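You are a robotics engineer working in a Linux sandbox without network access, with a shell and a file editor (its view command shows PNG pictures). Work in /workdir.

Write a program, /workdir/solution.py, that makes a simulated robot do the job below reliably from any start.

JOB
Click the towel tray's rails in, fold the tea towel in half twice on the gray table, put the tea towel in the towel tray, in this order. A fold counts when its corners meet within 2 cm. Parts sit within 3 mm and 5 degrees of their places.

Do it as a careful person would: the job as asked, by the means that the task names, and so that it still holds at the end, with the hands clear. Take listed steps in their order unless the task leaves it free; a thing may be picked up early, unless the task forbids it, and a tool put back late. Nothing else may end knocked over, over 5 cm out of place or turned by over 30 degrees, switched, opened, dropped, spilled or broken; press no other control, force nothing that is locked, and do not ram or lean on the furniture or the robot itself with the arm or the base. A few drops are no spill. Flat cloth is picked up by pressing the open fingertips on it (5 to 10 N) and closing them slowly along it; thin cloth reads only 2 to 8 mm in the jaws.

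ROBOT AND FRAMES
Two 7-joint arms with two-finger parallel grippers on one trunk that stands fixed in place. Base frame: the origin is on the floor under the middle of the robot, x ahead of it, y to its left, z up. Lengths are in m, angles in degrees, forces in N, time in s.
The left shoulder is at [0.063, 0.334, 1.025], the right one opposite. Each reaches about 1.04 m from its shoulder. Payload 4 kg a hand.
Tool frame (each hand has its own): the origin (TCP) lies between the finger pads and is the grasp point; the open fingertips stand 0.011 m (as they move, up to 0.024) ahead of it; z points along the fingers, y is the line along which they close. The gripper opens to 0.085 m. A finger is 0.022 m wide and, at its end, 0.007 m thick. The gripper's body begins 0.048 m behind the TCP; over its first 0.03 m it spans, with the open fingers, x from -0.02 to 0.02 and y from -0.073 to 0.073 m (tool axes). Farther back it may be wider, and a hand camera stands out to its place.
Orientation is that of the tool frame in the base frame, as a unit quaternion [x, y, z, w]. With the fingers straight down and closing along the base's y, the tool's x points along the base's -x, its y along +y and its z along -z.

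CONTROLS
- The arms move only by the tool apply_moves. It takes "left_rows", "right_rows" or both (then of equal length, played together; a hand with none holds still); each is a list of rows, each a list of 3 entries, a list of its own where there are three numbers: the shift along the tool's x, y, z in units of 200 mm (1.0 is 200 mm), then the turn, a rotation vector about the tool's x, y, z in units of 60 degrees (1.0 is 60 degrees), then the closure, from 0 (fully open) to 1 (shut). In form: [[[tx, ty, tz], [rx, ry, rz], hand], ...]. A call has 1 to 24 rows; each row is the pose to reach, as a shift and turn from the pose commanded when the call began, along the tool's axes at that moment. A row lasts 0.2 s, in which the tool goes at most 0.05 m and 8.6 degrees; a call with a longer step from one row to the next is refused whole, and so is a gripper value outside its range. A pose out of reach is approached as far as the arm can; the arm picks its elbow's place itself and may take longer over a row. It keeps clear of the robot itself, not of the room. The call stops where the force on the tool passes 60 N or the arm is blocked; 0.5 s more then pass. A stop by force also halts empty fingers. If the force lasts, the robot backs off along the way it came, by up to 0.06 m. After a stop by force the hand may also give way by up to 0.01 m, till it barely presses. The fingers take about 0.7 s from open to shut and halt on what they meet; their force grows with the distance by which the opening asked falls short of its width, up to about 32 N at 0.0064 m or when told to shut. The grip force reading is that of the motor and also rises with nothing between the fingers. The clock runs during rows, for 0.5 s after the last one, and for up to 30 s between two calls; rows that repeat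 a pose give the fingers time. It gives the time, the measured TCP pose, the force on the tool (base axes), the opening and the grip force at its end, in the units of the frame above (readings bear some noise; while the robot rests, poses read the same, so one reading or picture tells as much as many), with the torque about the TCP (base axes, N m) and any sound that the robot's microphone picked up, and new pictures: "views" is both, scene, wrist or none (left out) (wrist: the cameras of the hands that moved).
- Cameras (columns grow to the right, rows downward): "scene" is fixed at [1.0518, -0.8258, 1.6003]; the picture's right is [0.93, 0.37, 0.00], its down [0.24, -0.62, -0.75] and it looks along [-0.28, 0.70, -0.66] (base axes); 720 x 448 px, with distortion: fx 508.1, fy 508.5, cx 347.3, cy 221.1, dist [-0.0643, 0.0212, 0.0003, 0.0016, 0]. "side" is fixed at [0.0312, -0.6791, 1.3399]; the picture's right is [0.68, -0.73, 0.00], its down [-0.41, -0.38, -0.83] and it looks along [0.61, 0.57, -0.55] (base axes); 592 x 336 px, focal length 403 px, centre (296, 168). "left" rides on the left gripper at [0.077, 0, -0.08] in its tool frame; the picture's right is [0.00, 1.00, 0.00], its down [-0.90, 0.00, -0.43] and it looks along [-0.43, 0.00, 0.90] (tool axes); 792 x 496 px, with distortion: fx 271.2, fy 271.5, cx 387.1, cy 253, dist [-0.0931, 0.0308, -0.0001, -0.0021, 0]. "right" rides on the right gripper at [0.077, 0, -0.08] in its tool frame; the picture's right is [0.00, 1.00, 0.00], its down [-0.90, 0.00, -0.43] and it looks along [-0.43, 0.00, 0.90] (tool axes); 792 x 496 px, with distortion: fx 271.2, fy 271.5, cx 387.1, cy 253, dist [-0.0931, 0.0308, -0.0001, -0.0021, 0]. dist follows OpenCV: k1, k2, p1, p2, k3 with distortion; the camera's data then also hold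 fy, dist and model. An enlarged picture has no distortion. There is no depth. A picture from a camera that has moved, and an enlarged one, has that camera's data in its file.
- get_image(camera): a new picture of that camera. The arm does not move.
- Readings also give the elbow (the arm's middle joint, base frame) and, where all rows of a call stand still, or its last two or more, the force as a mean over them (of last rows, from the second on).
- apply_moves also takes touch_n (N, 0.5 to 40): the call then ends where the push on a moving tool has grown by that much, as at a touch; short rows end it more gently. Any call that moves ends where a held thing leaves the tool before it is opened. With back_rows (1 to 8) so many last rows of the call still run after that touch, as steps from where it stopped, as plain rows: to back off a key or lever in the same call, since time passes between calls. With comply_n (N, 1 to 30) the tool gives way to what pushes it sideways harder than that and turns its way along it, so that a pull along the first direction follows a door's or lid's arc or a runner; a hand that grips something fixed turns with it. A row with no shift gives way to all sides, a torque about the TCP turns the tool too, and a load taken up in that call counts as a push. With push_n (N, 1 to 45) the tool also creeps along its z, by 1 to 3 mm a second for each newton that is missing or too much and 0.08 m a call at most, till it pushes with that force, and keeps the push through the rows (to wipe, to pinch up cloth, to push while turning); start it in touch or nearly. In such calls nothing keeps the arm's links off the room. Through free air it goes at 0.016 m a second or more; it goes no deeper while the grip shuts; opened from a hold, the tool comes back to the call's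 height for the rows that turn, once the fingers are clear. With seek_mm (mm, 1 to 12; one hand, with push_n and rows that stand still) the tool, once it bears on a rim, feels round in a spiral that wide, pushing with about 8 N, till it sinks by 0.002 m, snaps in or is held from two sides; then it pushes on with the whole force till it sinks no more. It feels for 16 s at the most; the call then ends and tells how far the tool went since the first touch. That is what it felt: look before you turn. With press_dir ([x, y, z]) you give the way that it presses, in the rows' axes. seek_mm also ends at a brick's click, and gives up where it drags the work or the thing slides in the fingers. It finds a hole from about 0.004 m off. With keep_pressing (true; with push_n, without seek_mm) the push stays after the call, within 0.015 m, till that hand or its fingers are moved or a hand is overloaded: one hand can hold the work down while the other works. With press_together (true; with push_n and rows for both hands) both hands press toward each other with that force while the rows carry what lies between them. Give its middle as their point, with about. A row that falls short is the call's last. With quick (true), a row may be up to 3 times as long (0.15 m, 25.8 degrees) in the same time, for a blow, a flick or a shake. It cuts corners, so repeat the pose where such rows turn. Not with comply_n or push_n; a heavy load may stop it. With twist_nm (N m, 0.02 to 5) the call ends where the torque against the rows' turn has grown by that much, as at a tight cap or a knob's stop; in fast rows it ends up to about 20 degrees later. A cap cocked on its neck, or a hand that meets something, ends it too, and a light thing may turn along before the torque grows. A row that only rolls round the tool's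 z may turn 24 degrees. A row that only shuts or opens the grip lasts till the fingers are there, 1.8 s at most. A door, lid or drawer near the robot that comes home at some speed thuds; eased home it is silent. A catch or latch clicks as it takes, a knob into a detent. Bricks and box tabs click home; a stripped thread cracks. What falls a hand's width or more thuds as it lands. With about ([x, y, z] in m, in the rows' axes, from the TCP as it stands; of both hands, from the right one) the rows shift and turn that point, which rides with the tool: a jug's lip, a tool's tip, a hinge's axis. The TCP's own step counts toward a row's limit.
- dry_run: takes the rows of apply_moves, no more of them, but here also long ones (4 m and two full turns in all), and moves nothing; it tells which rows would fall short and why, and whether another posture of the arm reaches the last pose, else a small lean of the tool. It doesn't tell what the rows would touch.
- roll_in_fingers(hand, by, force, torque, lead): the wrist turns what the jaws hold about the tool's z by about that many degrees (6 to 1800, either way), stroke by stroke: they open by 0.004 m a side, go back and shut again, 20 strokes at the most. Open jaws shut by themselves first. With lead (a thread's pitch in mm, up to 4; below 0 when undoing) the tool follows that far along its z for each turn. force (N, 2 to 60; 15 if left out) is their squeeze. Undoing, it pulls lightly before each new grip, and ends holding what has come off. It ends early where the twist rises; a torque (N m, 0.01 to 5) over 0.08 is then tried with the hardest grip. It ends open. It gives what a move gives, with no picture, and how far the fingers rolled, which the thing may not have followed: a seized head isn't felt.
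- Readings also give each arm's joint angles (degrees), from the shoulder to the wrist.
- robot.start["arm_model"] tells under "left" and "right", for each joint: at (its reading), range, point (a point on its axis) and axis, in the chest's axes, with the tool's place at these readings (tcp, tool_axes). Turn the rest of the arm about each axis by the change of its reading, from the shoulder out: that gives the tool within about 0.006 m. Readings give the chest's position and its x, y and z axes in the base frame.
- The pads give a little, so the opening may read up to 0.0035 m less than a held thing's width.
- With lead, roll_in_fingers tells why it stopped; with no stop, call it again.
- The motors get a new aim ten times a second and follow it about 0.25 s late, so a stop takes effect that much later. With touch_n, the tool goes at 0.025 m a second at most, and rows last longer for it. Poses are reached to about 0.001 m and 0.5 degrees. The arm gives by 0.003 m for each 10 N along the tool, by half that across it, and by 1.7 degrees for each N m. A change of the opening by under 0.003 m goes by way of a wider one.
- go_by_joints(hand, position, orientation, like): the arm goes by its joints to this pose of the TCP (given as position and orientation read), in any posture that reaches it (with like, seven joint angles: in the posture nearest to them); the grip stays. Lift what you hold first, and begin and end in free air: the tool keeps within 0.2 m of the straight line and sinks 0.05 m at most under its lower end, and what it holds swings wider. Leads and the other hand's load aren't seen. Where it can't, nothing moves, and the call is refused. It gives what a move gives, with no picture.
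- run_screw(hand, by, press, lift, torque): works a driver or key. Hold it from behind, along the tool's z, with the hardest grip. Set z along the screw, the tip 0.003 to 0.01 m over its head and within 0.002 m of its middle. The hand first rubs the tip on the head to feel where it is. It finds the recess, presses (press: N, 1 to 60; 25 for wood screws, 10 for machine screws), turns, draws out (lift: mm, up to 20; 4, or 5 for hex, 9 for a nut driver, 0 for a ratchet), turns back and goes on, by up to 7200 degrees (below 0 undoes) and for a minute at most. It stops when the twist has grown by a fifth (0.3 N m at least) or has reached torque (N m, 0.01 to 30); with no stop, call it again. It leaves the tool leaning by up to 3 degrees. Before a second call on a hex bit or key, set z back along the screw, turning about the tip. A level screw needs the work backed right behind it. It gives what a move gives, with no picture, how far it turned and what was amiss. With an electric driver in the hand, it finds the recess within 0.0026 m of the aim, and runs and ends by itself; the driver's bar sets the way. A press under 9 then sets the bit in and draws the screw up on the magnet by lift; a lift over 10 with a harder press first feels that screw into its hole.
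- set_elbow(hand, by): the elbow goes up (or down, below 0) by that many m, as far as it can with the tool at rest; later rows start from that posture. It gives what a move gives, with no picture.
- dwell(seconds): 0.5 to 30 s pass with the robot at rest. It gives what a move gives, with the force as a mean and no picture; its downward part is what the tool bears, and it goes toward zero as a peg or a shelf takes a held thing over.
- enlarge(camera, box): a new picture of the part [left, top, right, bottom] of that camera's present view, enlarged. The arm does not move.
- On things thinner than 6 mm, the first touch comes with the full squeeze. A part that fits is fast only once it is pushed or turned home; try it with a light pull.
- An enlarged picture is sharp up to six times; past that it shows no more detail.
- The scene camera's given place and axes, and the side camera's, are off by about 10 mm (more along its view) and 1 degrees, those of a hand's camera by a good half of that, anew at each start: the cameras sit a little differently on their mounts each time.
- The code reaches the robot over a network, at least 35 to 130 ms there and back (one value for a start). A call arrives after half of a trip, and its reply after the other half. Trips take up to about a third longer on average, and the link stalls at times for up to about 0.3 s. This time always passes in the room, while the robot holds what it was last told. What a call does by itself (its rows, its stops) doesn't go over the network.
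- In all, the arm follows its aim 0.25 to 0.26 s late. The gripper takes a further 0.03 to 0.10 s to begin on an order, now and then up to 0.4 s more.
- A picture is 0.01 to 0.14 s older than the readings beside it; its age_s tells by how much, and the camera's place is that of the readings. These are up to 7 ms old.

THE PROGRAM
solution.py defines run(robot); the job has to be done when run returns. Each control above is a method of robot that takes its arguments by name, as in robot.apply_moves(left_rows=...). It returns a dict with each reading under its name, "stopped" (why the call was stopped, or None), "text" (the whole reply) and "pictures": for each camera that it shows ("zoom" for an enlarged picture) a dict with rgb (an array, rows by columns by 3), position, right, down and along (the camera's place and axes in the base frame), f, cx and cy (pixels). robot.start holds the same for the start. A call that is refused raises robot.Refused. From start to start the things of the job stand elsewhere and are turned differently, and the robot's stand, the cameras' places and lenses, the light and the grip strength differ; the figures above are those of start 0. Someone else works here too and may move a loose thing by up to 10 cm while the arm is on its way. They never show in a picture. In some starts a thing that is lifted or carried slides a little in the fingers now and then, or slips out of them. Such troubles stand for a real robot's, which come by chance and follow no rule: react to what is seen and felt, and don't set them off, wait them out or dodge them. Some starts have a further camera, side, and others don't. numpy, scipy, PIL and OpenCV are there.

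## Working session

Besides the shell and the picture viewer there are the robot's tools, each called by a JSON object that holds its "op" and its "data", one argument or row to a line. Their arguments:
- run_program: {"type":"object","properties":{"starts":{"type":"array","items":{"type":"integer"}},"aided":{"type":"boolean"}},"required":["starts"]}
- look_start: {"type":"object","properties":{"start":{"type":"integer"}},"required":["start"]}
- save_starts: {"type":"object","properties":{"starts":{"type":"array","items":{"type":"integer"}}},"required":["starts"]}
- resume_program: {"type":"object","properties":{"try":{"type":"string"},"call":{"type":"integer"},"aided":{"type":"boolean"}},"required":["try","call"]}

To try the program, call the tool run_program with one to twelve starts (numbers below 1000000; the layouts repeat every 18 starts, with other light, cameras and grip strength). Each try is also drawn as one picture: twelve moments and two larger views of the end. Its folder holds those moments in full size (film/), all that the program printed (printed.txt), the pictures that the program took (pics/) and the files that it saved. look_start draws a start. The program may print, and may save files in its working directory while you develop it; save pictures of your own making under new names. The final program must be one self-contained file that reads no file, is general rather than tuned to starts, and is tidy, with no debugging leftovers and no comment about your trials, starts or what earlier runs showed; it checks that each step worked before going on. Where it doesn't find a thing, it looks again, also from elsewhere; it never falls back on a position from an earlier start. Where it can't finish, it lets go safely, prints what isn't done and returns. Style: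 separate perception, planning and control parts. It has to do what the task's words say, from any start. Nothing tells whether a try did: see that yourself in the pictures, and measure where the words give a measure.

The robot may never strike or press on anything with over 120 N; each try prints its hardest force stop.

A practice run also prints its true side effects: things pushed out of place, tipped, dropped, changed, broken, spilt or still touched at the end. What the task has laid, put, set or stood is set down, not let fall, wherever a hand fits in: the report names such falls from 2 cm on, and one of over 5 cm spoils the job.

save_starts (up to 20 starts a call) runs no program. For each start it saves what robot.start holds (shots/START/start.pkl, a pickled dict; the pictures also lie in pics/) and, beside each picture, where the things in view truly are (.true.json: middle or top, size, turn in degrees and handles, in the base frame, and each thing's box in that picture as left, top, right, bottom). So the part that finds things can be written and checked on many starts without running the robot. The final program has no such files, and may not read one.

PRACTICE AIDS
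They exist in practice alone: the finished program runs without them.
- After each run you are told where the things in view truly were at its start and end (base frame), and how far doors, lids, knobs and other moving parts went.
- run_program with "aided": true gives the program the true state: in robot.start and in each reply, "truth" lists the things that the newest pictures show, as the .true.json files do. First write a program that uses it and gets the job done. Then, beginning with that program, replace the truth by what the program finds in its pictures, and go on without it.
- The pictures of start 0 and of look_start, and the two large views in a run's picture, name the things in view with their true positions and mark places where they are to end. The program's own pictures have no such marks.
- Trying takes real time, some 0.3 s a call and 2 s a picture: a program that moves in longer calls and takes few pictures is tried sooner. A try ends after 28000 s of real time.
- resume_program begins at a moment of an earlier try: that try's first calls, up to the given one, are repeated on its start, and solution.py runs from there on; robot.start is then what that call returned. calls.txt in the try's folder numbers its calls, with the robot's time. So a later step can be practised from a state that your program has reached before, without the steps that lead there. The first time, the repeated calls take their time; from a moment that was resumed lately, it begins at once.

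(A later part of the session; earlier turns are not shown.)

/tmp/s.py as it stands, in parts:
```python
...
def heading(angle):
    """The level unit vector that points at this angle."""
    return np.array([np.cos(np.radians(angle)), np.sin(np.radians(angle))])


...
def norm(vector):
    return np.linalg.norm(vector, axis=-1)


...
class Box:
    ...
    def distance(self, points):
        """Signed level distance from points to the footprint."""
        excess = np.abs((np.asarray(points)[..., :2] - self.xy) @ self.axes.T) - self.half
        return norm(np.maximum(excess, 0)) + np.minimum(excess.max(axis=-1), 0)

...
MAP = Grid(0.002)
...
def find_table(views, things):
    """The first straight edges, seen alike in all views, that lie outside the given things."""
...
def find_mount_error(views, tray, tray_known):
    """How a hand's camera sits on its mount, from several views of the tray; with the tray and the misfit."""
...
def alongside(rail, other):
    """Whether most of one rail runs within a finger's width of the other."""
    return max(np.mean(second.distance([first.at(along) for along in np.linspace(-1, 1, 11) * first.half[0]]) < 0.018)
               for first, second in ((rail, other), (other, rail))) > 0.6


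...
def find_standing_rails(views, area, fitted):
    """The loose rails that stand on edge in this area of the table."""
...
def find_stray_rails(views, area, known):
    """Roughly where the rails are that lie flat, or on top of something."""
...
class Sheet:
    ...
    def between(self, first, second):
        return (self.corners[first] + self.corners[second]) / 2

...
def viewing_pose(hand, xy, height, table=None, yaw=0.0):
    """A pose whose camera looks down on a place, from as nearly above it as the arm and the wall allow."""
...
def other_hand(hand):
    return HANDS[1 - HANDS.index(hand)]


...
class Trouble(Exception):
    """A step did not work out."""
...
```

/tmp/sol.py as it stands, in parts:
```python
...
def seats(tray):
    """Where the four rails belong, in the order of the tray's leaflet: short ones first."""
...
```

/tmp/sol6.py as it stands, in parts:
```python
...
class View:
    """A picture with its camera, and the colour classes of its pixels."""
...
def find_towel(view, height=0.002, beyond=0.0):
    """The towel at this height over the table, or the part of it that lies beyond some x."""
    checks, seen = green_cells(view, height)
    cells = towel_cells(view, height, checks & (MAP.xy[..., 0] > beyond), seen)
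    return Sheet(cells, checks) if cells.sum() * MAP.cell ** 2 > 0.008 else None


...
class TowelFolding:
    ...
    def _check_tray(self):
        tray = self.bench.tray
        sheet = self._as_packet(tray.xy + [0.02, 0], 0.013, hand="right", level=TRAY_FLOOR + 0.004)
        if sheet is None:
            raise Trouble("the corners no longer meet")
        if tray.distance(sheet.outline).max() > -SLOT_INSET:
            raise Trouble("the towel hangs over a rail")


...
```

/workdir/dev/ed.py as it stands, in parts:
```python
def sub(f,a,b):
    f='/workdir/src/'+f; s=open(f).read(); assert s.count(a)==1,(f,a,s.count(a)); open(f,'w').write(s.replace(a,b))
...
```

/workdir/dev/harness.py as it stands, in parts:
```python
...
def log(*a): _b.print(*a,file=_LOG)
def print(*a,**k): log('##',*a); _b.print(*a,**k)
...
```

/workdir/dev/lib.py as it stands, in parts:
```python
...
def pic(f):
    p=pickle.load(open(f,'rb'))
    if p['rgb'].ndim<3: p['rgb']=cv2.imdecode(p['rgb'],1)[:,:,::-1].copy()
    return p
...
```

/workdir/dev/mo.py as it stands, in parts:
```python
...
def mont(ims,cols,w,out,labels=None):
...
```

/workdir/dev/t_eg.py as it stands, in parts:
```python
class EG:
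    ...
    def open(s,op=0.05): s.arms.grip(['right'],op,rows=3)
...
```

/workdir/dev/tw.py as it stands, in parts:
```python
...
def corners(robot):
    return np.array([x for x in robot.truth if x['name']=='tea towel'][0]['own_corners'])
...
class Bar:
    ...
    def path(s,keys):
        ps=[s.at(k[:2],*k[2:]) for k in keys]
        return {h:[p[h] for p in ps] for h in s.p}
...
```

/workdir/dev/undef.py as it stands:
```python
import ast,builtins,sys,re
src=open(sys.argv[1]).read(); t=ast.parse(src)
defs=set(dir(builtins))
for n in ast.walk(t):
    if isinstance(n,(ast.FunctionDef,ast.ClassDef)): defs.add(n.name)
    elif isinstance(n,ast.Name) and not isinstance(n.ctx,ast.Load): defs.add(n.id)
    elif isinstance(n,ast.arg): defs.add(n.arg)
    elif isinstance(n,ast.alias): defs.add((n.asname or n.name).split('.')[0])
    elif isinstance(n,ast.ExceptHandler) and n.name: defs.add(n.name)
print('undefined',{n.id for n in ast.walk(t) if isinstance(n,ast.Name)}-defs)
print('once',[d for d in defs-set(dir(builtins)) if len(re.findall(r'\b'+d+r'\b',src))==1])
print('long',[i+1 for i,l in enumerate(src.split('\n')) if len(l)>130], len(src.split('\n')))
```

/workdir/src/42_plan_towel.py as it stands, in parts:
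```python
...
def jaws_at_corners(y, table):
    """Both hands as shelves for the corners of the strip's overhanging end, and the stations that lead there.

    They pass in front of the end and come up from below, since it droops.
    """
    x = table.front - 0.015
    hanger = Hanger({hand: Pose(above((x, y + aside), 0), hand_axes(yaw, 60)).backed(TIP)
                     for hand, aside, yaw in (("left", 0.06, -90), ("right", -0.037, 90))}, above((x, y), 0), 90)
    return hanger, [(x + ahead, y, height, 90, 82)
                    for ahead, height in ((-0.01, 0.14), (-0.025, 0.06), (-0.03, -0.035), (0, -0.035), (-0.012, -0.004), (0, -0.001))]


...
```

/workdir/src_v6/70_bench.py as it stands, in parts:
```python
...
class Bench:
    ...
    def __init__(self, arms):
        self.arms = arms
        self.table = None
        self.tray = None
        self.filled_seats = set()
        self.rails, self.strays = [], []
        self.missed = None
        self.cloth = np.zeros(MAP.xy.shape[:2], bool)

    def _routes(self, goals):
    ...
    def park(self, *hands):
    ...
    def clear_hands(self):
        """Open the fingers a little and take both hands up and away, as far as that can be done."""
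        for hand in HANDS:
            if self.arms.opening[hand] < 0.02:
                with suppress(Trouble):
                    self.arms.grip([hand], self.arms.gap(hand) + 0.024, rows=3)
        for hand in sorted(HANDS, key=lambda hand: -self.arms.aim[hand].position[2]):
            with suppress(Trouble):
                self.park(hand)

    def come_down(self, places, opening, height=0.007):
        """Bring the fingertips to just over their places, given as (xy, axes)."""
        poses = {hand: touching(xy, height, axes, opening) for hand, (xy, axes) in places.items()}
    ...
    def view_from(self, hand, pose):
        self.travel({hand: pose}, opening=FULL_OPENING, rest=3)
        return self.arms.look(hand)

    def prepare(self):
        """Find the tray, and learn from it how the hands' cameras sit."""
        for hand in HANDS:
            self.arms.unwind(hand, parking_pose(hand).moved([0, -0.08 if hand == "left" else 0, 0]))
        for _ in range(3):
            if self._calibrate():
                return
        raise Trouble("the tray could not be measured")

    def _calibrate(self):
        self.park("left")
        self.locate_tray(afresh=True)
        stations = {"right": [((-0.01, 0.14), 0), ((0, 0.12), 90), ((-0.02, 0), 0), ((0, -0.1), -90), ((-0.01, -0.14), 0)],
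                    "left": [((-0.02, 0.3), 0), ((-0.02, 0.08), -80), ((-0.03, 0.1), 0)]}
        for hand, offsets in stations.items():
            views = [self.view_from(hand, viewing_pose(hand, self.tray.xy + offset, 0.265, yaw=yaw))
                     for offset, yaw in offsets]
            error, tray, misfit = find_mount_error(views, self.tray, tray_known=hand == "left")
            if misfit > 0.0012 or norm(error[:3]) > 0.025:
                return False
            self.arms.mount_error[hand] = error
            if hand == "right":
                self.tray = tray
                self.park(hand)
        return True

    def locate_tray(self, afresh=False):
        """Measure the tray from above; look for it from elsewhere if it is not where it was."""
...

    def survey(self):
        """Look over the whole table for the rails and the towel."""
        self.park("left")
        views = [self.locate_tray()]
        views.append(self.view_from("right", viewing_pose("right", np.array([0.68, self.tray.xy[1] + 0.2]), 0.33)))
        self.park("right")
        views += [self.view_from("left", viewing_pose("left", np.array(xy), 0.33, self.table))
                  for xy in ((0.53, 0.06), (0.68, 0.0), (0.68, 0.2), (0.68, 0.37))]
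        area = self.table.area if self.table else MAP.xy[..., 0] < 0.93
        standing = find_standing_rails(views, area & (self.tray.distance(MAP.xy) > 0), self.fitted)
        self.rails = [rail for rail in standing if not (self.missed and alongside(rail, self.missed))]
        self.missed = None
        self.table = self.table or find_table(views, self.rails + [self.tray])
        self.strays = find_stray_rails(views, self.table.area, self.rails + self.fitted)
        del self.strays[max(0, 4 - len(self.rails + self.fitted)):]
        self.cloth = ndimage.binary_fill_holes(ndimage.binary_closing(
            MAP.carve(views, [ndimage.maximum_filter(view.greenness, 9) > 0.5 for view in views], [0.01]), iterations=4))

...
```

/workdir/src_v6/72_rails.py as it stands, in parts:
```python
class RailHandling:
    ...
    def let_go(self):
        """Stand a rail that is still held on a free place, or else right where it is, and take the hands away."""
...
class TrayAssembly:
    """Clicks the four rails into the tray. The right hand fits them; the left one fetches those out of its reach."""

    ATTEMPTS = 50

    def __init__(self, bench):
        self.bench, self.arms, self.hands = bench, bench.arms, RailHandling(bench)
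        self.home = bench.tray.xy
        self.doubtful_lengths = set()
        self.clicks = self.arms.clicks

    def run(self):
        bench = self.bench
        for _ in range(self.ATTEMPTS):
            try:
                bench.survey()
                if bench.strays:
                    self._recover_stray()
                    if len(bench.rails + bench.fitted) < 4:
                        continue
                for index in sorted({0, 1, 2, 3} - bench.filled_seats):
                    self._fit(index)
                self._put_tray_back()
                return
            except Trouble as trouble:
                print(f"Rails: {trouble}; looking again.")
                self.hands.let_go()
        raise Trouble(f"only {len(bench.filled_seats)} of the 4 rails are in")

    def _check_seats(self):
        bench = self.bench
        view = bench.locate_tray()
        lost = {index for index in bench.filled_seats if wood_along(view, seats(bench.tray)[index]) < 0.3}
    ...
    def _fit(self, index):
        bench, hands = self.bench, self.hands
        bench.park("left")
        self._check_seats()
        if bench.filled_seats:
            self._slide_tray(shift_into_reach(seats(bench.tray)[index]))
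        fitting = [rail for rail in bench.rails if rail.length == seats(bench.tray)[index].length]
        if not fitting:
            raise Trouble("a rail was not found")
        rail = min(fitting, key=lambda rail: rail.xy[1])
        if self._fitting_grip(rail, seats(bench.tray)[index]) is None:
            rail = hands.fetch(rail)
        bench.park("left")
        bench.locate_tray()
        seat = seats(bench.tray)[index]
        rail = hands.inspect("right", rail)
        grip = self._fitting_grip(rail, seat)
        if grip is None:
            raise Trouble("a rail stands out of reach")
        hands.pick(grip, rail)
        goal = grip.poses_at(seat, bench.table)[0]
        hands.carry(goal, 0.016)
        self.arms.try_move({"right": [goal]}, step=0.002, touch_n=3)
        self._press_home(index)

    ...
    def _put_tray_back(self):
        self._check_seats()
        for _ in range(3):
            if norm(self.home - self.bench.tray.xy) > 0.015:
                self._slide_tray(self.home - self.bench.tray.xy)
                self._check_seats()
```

```bash
cd /workdir; PYTHONPATH=dev python3 - <<'E'
from ed import *
sub('70_bench.py','"""Find the tray, and learn from it how the hands\' cameras sit."""','"""Find the tray, learn from it how the hands\' cameras sit, and find the table\'s edges."""')
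sub('70_bench.py','''        for hand, offsets in stations.items():
            views = [self.view_from(hand, viewing_pose(hand, self.tray.xy + offset, 0.265, yaw=yaw))
                     for offset, yaw in offsets]
            error, tray, misfit = find_mount_error(views, self.tray, tray_known=hand == "left")
''','''        views = {}
        for hand, offsets in stations.items():
            views[hand] = [self.view_from(hand, viewing_pose(hand, self.tray.xy + offset, 0.265, yaw=yaw))
                           for offset, yaw in offsets]
            error, tray, misfit = find_mount_error(views[hand], self.tray, tray_known=hand == "left")
''')
sub('70_bench.py','''                self.park(hand)
        return True
''','''                self.park(hand)
        self.table = find_table(views["right"] + views["left"], self.tray)
        return True
''')
between('70_bench.py','    def survey(self):','        del self.strays','''    def survey(self):
        """Look over the whole table for the rails and the towel, from other places after a rail was overlooked."""
        self.park("left")
        views = [self.locate_tray()]
        shift = 0.035 * heading(140 * self.failed_searches) - [0.02, 0] if self.failed_searches else np.zeros(2)
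        stations = {"right": [(0.68, self.tray.xy[1] + 0.2)],
                    "left": [(0.53, 0.06), (0.68, 0.0), (0.68, 0.2), (0.68, 0.37), (0.57, 0.33)]}
        for hand, places in stations.items():
            self.park(other_hand(hand))
            views += [self.view_from(hand, viewing_pose(hand, xy + shift, 0.33, self.table)) for xy in places]
        standing = find_standing_rails(views, self.table.area & (self.tray.distance(MAP.xy) > 0), self.fitted)
        self.rails = [rail for rail in standing if not (self.missed and alongside(rail, self.missed))]
        self.missed = None
        self.strays = find_stray_rails(views, self.table.area, self.rails + self.fitted)
''')
sub('70_bench.py','''        self.missed = None
        self.cloth = np.zeros''','''        self.missed = None
        self.failed_searches = 0
        self.cloth = np.zeros''')
sub('72_rails.py','''        if not fitting:
            raise Trouble("a rail was not found")
''','''        if not 0 < len(fitting) <= 2:
            bench.failed_searches += 1
            raise Trouble("a rail was not found")
''')
sub('72_rails.py','''                self.hands.let_go()
        raise Trouble(f"only''','''                self.hands.let_go()
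                if bench.failed_searches > self.SEARCHES:
                    break
        with suppress(Trouble):
            self._put_tray_back()
        raise Trouble(f"only''')
sub('72_rails.py','    ATTEMPTS = 50\n','    ATTEMPTS, SEARCHES = 50, 12\n')
sub('72_rails.py','''            if norm(self.home - self.bench.tray.xy) > 0.015:''','''            if self.bench.fitted and norm(self.home - self.bench.tray.xy) > 0.015:''')
E
cat src/*.py > /tmp/s.py; python3 dev/undef.py /tmp/s.py; awk 'length>124{print FILENAME": "FNR": "length}' src/*.py; grep -h "^sheet 2" runs/09[0-5]*/log.txt | wc -l; cat trays
```

```text
undefined set()
once []
long [1155] 2188
src/42_plan_towel.py: 20: 125
src/42_plan_towel.py: 220: 134
src/70_bench.py: 48: 126
src/72_rails.py: 55: 126
src/74_towel.py: 27: 126
37
#!/usr/bin/env python
import sys,glob,pickle
last=None
for f in sorted(glob.glob(f'/workdir/runs/{sys.argv[1]}/p*.pkl')):
    p=pickle.load(open(f,'rb'))
    for x in p['truth'] or []:
        if x['name']=='towel tray':
            c=x.get('centre') or x.get('top') or x; c=[round(v,2) for v in c[:2]] if isinstance(c,list) else c
            if c!=last: print(f.split('/')[-1],c); last=c
            break
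```

```bash
cd /workdir; PYTHONPATH=dev python3 - <<'E'
from ed import *
sub('72_rails.py','''        fitting = [rail for rail in bench.rails if rail.length == seats(bench.tray)[index].length]
        if not 0 < len(fitting) <= 2:''','''        length = seats(bench.tray)[index].length
        fitting = [rail for rail in bench.rails if rail.length == length]
        if not fitting or sum(rail.length == length for rail in bench.rails + bench.fitted) > 2:''')
sub('42_plan_towel.py','''    return hanger, [(x + ahead, y, height, 90, 82)
                    for ahead, height in ((-0.01, 0.14), (-0.025, 0.06), (-0.03, -0.035), (0, -0.035), (-0.012, -0.004), (0, -0.001))]''','''    return hanger, [(x + ahead, y, height, 90, 82) for ahead, height in (
        (-0.01, 0.14), (-0.025, 0.06), (-0.03, -0.035), (0, -0.035), (-0.012, -0.004), (0, -0.001))]''')
E
./raw 3 640 095_start31:375 095_start9:352 095_start11:405 095_start27:359 095_start29:356 095_start24:666
```

```text
(no output)
```

View /workdir/v/m.png

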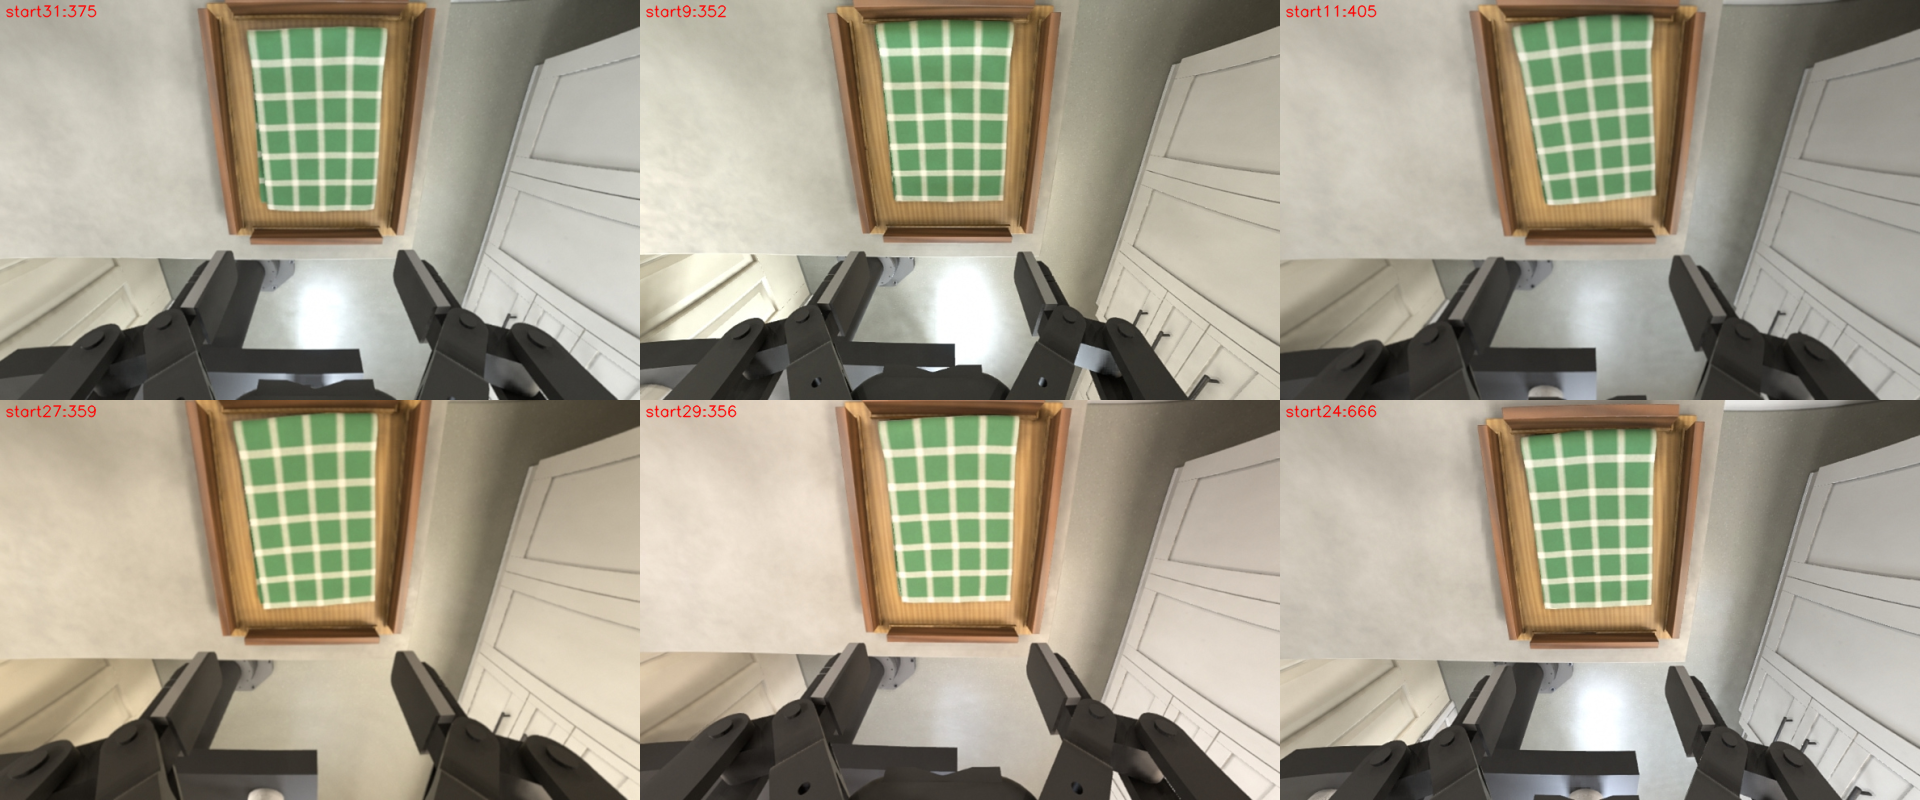

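```bash
cd /workdir; PYTHONPATH=dev python3 - <<'E'
from ed import *
sub('74_towel.py','raise Trouble("the corners no longer meet")','raise Trouble("its outline is uneven, so its corners may not meet")')
E
cat > /tmp/a.py <<'E'
import sys; sys.path.insert(0,'/workdir/dev')
from lib import *
import sol6,re
def v6(f,masked=True):
    p=pic(f); return sol6.View(p,p.get('gap',0.085) if masked else None,p.get('mount',np.zeros(6)))
def v7(f,masked=True):
    p=pic(f); return View(p,p.get('gap',0.085) if masked else None,p.get('mount',np.zeros(6)))
worst=[];gr=[]
for d in sorted(glob.glob('/workdir/runs/0[89]5_start*')+glob.glob('/workdir/runs/086_start*')):
    L=open(d+'/log.txt').read().split('\n')
    for i,l in enumerate(L):
        if l.startswith(('sheet','far','match')):
            n=int(L[i-1].split()[0]); f=glob.glob(f'{d}/p{n:03d}_*.pkl')[0]
            if l.startswith('sheet 0') and i%3: continue
            m=not l.startswith('far'); a,b=v6(f,m),v7(f,m)
            ok=(pic(f)['rgb'].max(axis=2)<240)&(pic(f)['rgb'].min(axis=2)>30); g=np.median(b.colour[ok]/a.colour[ok],axis=0); gr.append((round(float(np.abs(g-1).max()),3),f[14:],g,l[:5]))
            if l.startswith('match'): continue
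            bey=0 if m else 0.61
            s,t=sol6.find_towel(a,beyond=bey),find_towel(b,beyond=bey)
            e=norm(s.corners-t.corners); worst.append((round(float((e if m else e[2:]).max()),4),f[14:],l[:7]))
print(len(worst),np.percentile([w[0] for w in worst],[50,90,97])); print(*sorted(worst)[-8:],sep='\n'); print(*sorted(gr,key=lambda e:e[0])[-8:],sep='\n')
E
python /tmp/a.py; cat dev/t_all.py | ./mk
```

```text
200 [0.    0.002 0.012]
(0.0117, '095_start11/p270_left.pkl', 'sheet 0')
(0.0122, '085_start7/p349_left.pkl', 'sheet 1')
(0.013, '085_start8/p367_right.pkl', 'far [[0')
(0.0135, '085_start17/p380_right.pkl', 'sheet 2')
(0.0144, '085_start5/p327_left.pkl', 'sheet 0')
(0.0144, '086_start2/p039_left.pkl', 'sheet 1')
(0.0184, '085_start1/p320_right.pkl', 'far [[0')
(0.0216, '085_start13/p328_right.pkl', 'far [[0')
(0.047, '085_start6/p398_right.pkl', array([1.043, 1.039, 1.047], dtype=float32), 'match')
(0.048, '095_start11/p334_left.pkl', array([0.953, 0.954, 0.952], dtype=float32), 'sheet')
(0.053, '085_start3/p511_left.pkl', array([0.947, 0.949, 0.947], dtype=float32), 'sheet')
(0.067, '095_start27/p290_left.pkl', array([0.936, 0.937, 0.933], dtype=float32), 'sheet')
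(0.069, '095_start27/p269_left.pkl', array([0.932, 0.933, 0.931], dtype=float32), 'sheet')
(0.072, '095_start19/p310_left.pkl', array([0.928, 0.93 , 0.928], dtype=float32), 'sheet')
(0.076, '095_start24/p578_right.pkl', array([0.931, 0.937, 0.924], dtype=float32), 'match')
(0.097, '085_start17/p380_right.pkl', array([0.903, 0.974, 0.996], dtype=float32), 'sheet')
```

```bash
cd /workdir; cat > /tmp/a.py <<'E'
import sys; sys.path.insert(0,'/workdir/dev')
from lib import *
import sol6,re
def v6(f,masked=True):
    p=pic(f); return sol6.View(p,p.get('gap',0.085) if masked else None,p.get('mount',np.zeros(6)))
def v7(f,masked=True):
    p=pic(f); return View(p,p.get('gap',0.085) if masked else None,p.get('mount',np.zeros(6)))
for f in ('085_start8/p367_right','085_start1/p320_right','085_start13/p328_right'):
    f='/workdir/runs/'+f+'.pkl'; print(sol6.find_towel(v6(f,0),beyond=.61).corners[3],find_towel(v7(f,0),beyond=.61).corners[3])
ims=[]
for f in ('085_start17/p380_right','085_start7/p349_left'):
    f='/workdir/runs/'+f+'.pkl'
    ims+=[pic(f)['rgb'][:,:,::-1].copy()]+[np.clip(v.colour*170,0,255).astype(np.uint8)[:,:,::-1].copy() for v in (v6(f),v7(f))]
    print(sol6.find_towel(v6(f)).corners.ravel(),find_towel(v7(f)).corners.ravel(),[x['own_corners'] for x in pic(f)['truth'] if x['name']=='tea towel'])
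mo.mont(ims,3,620,'/workdir/v/m.png',['raw','old','new']*2)
E
python /tmp/a.py
```

```text
[0.76  0.041] [0.76  0.041]
[0.757 0.039] [0.758 0.039]
[0.759 0.145] [0.758 0.145]
[ 0.601 -0.275  0.599 -0.436  0.84  -0.435  0.838 -0.263] [ 0.598 -0.262  0.598 -0.436  0.84  -0.434  0.839 -0.262] [[[0.6, -0.268, 0.755], [0.615, -0.28, 0.751], [0.602, -0.269, 0.75], [0.604, -0.272, 0.757]]]
[ 0.472  0.024  0.478 -0.151  0.946 -0.141  0.935  0.031] [ 0.484  0.024  0.478 -0.151  0.946 -0.141  0.935  0.031] [[[0.936, 0.03, 0.743], [0.475, 0.019, 0.732], [0.475, 0.016, 0.718], [0.933, 0.026, 0.741]]]
```

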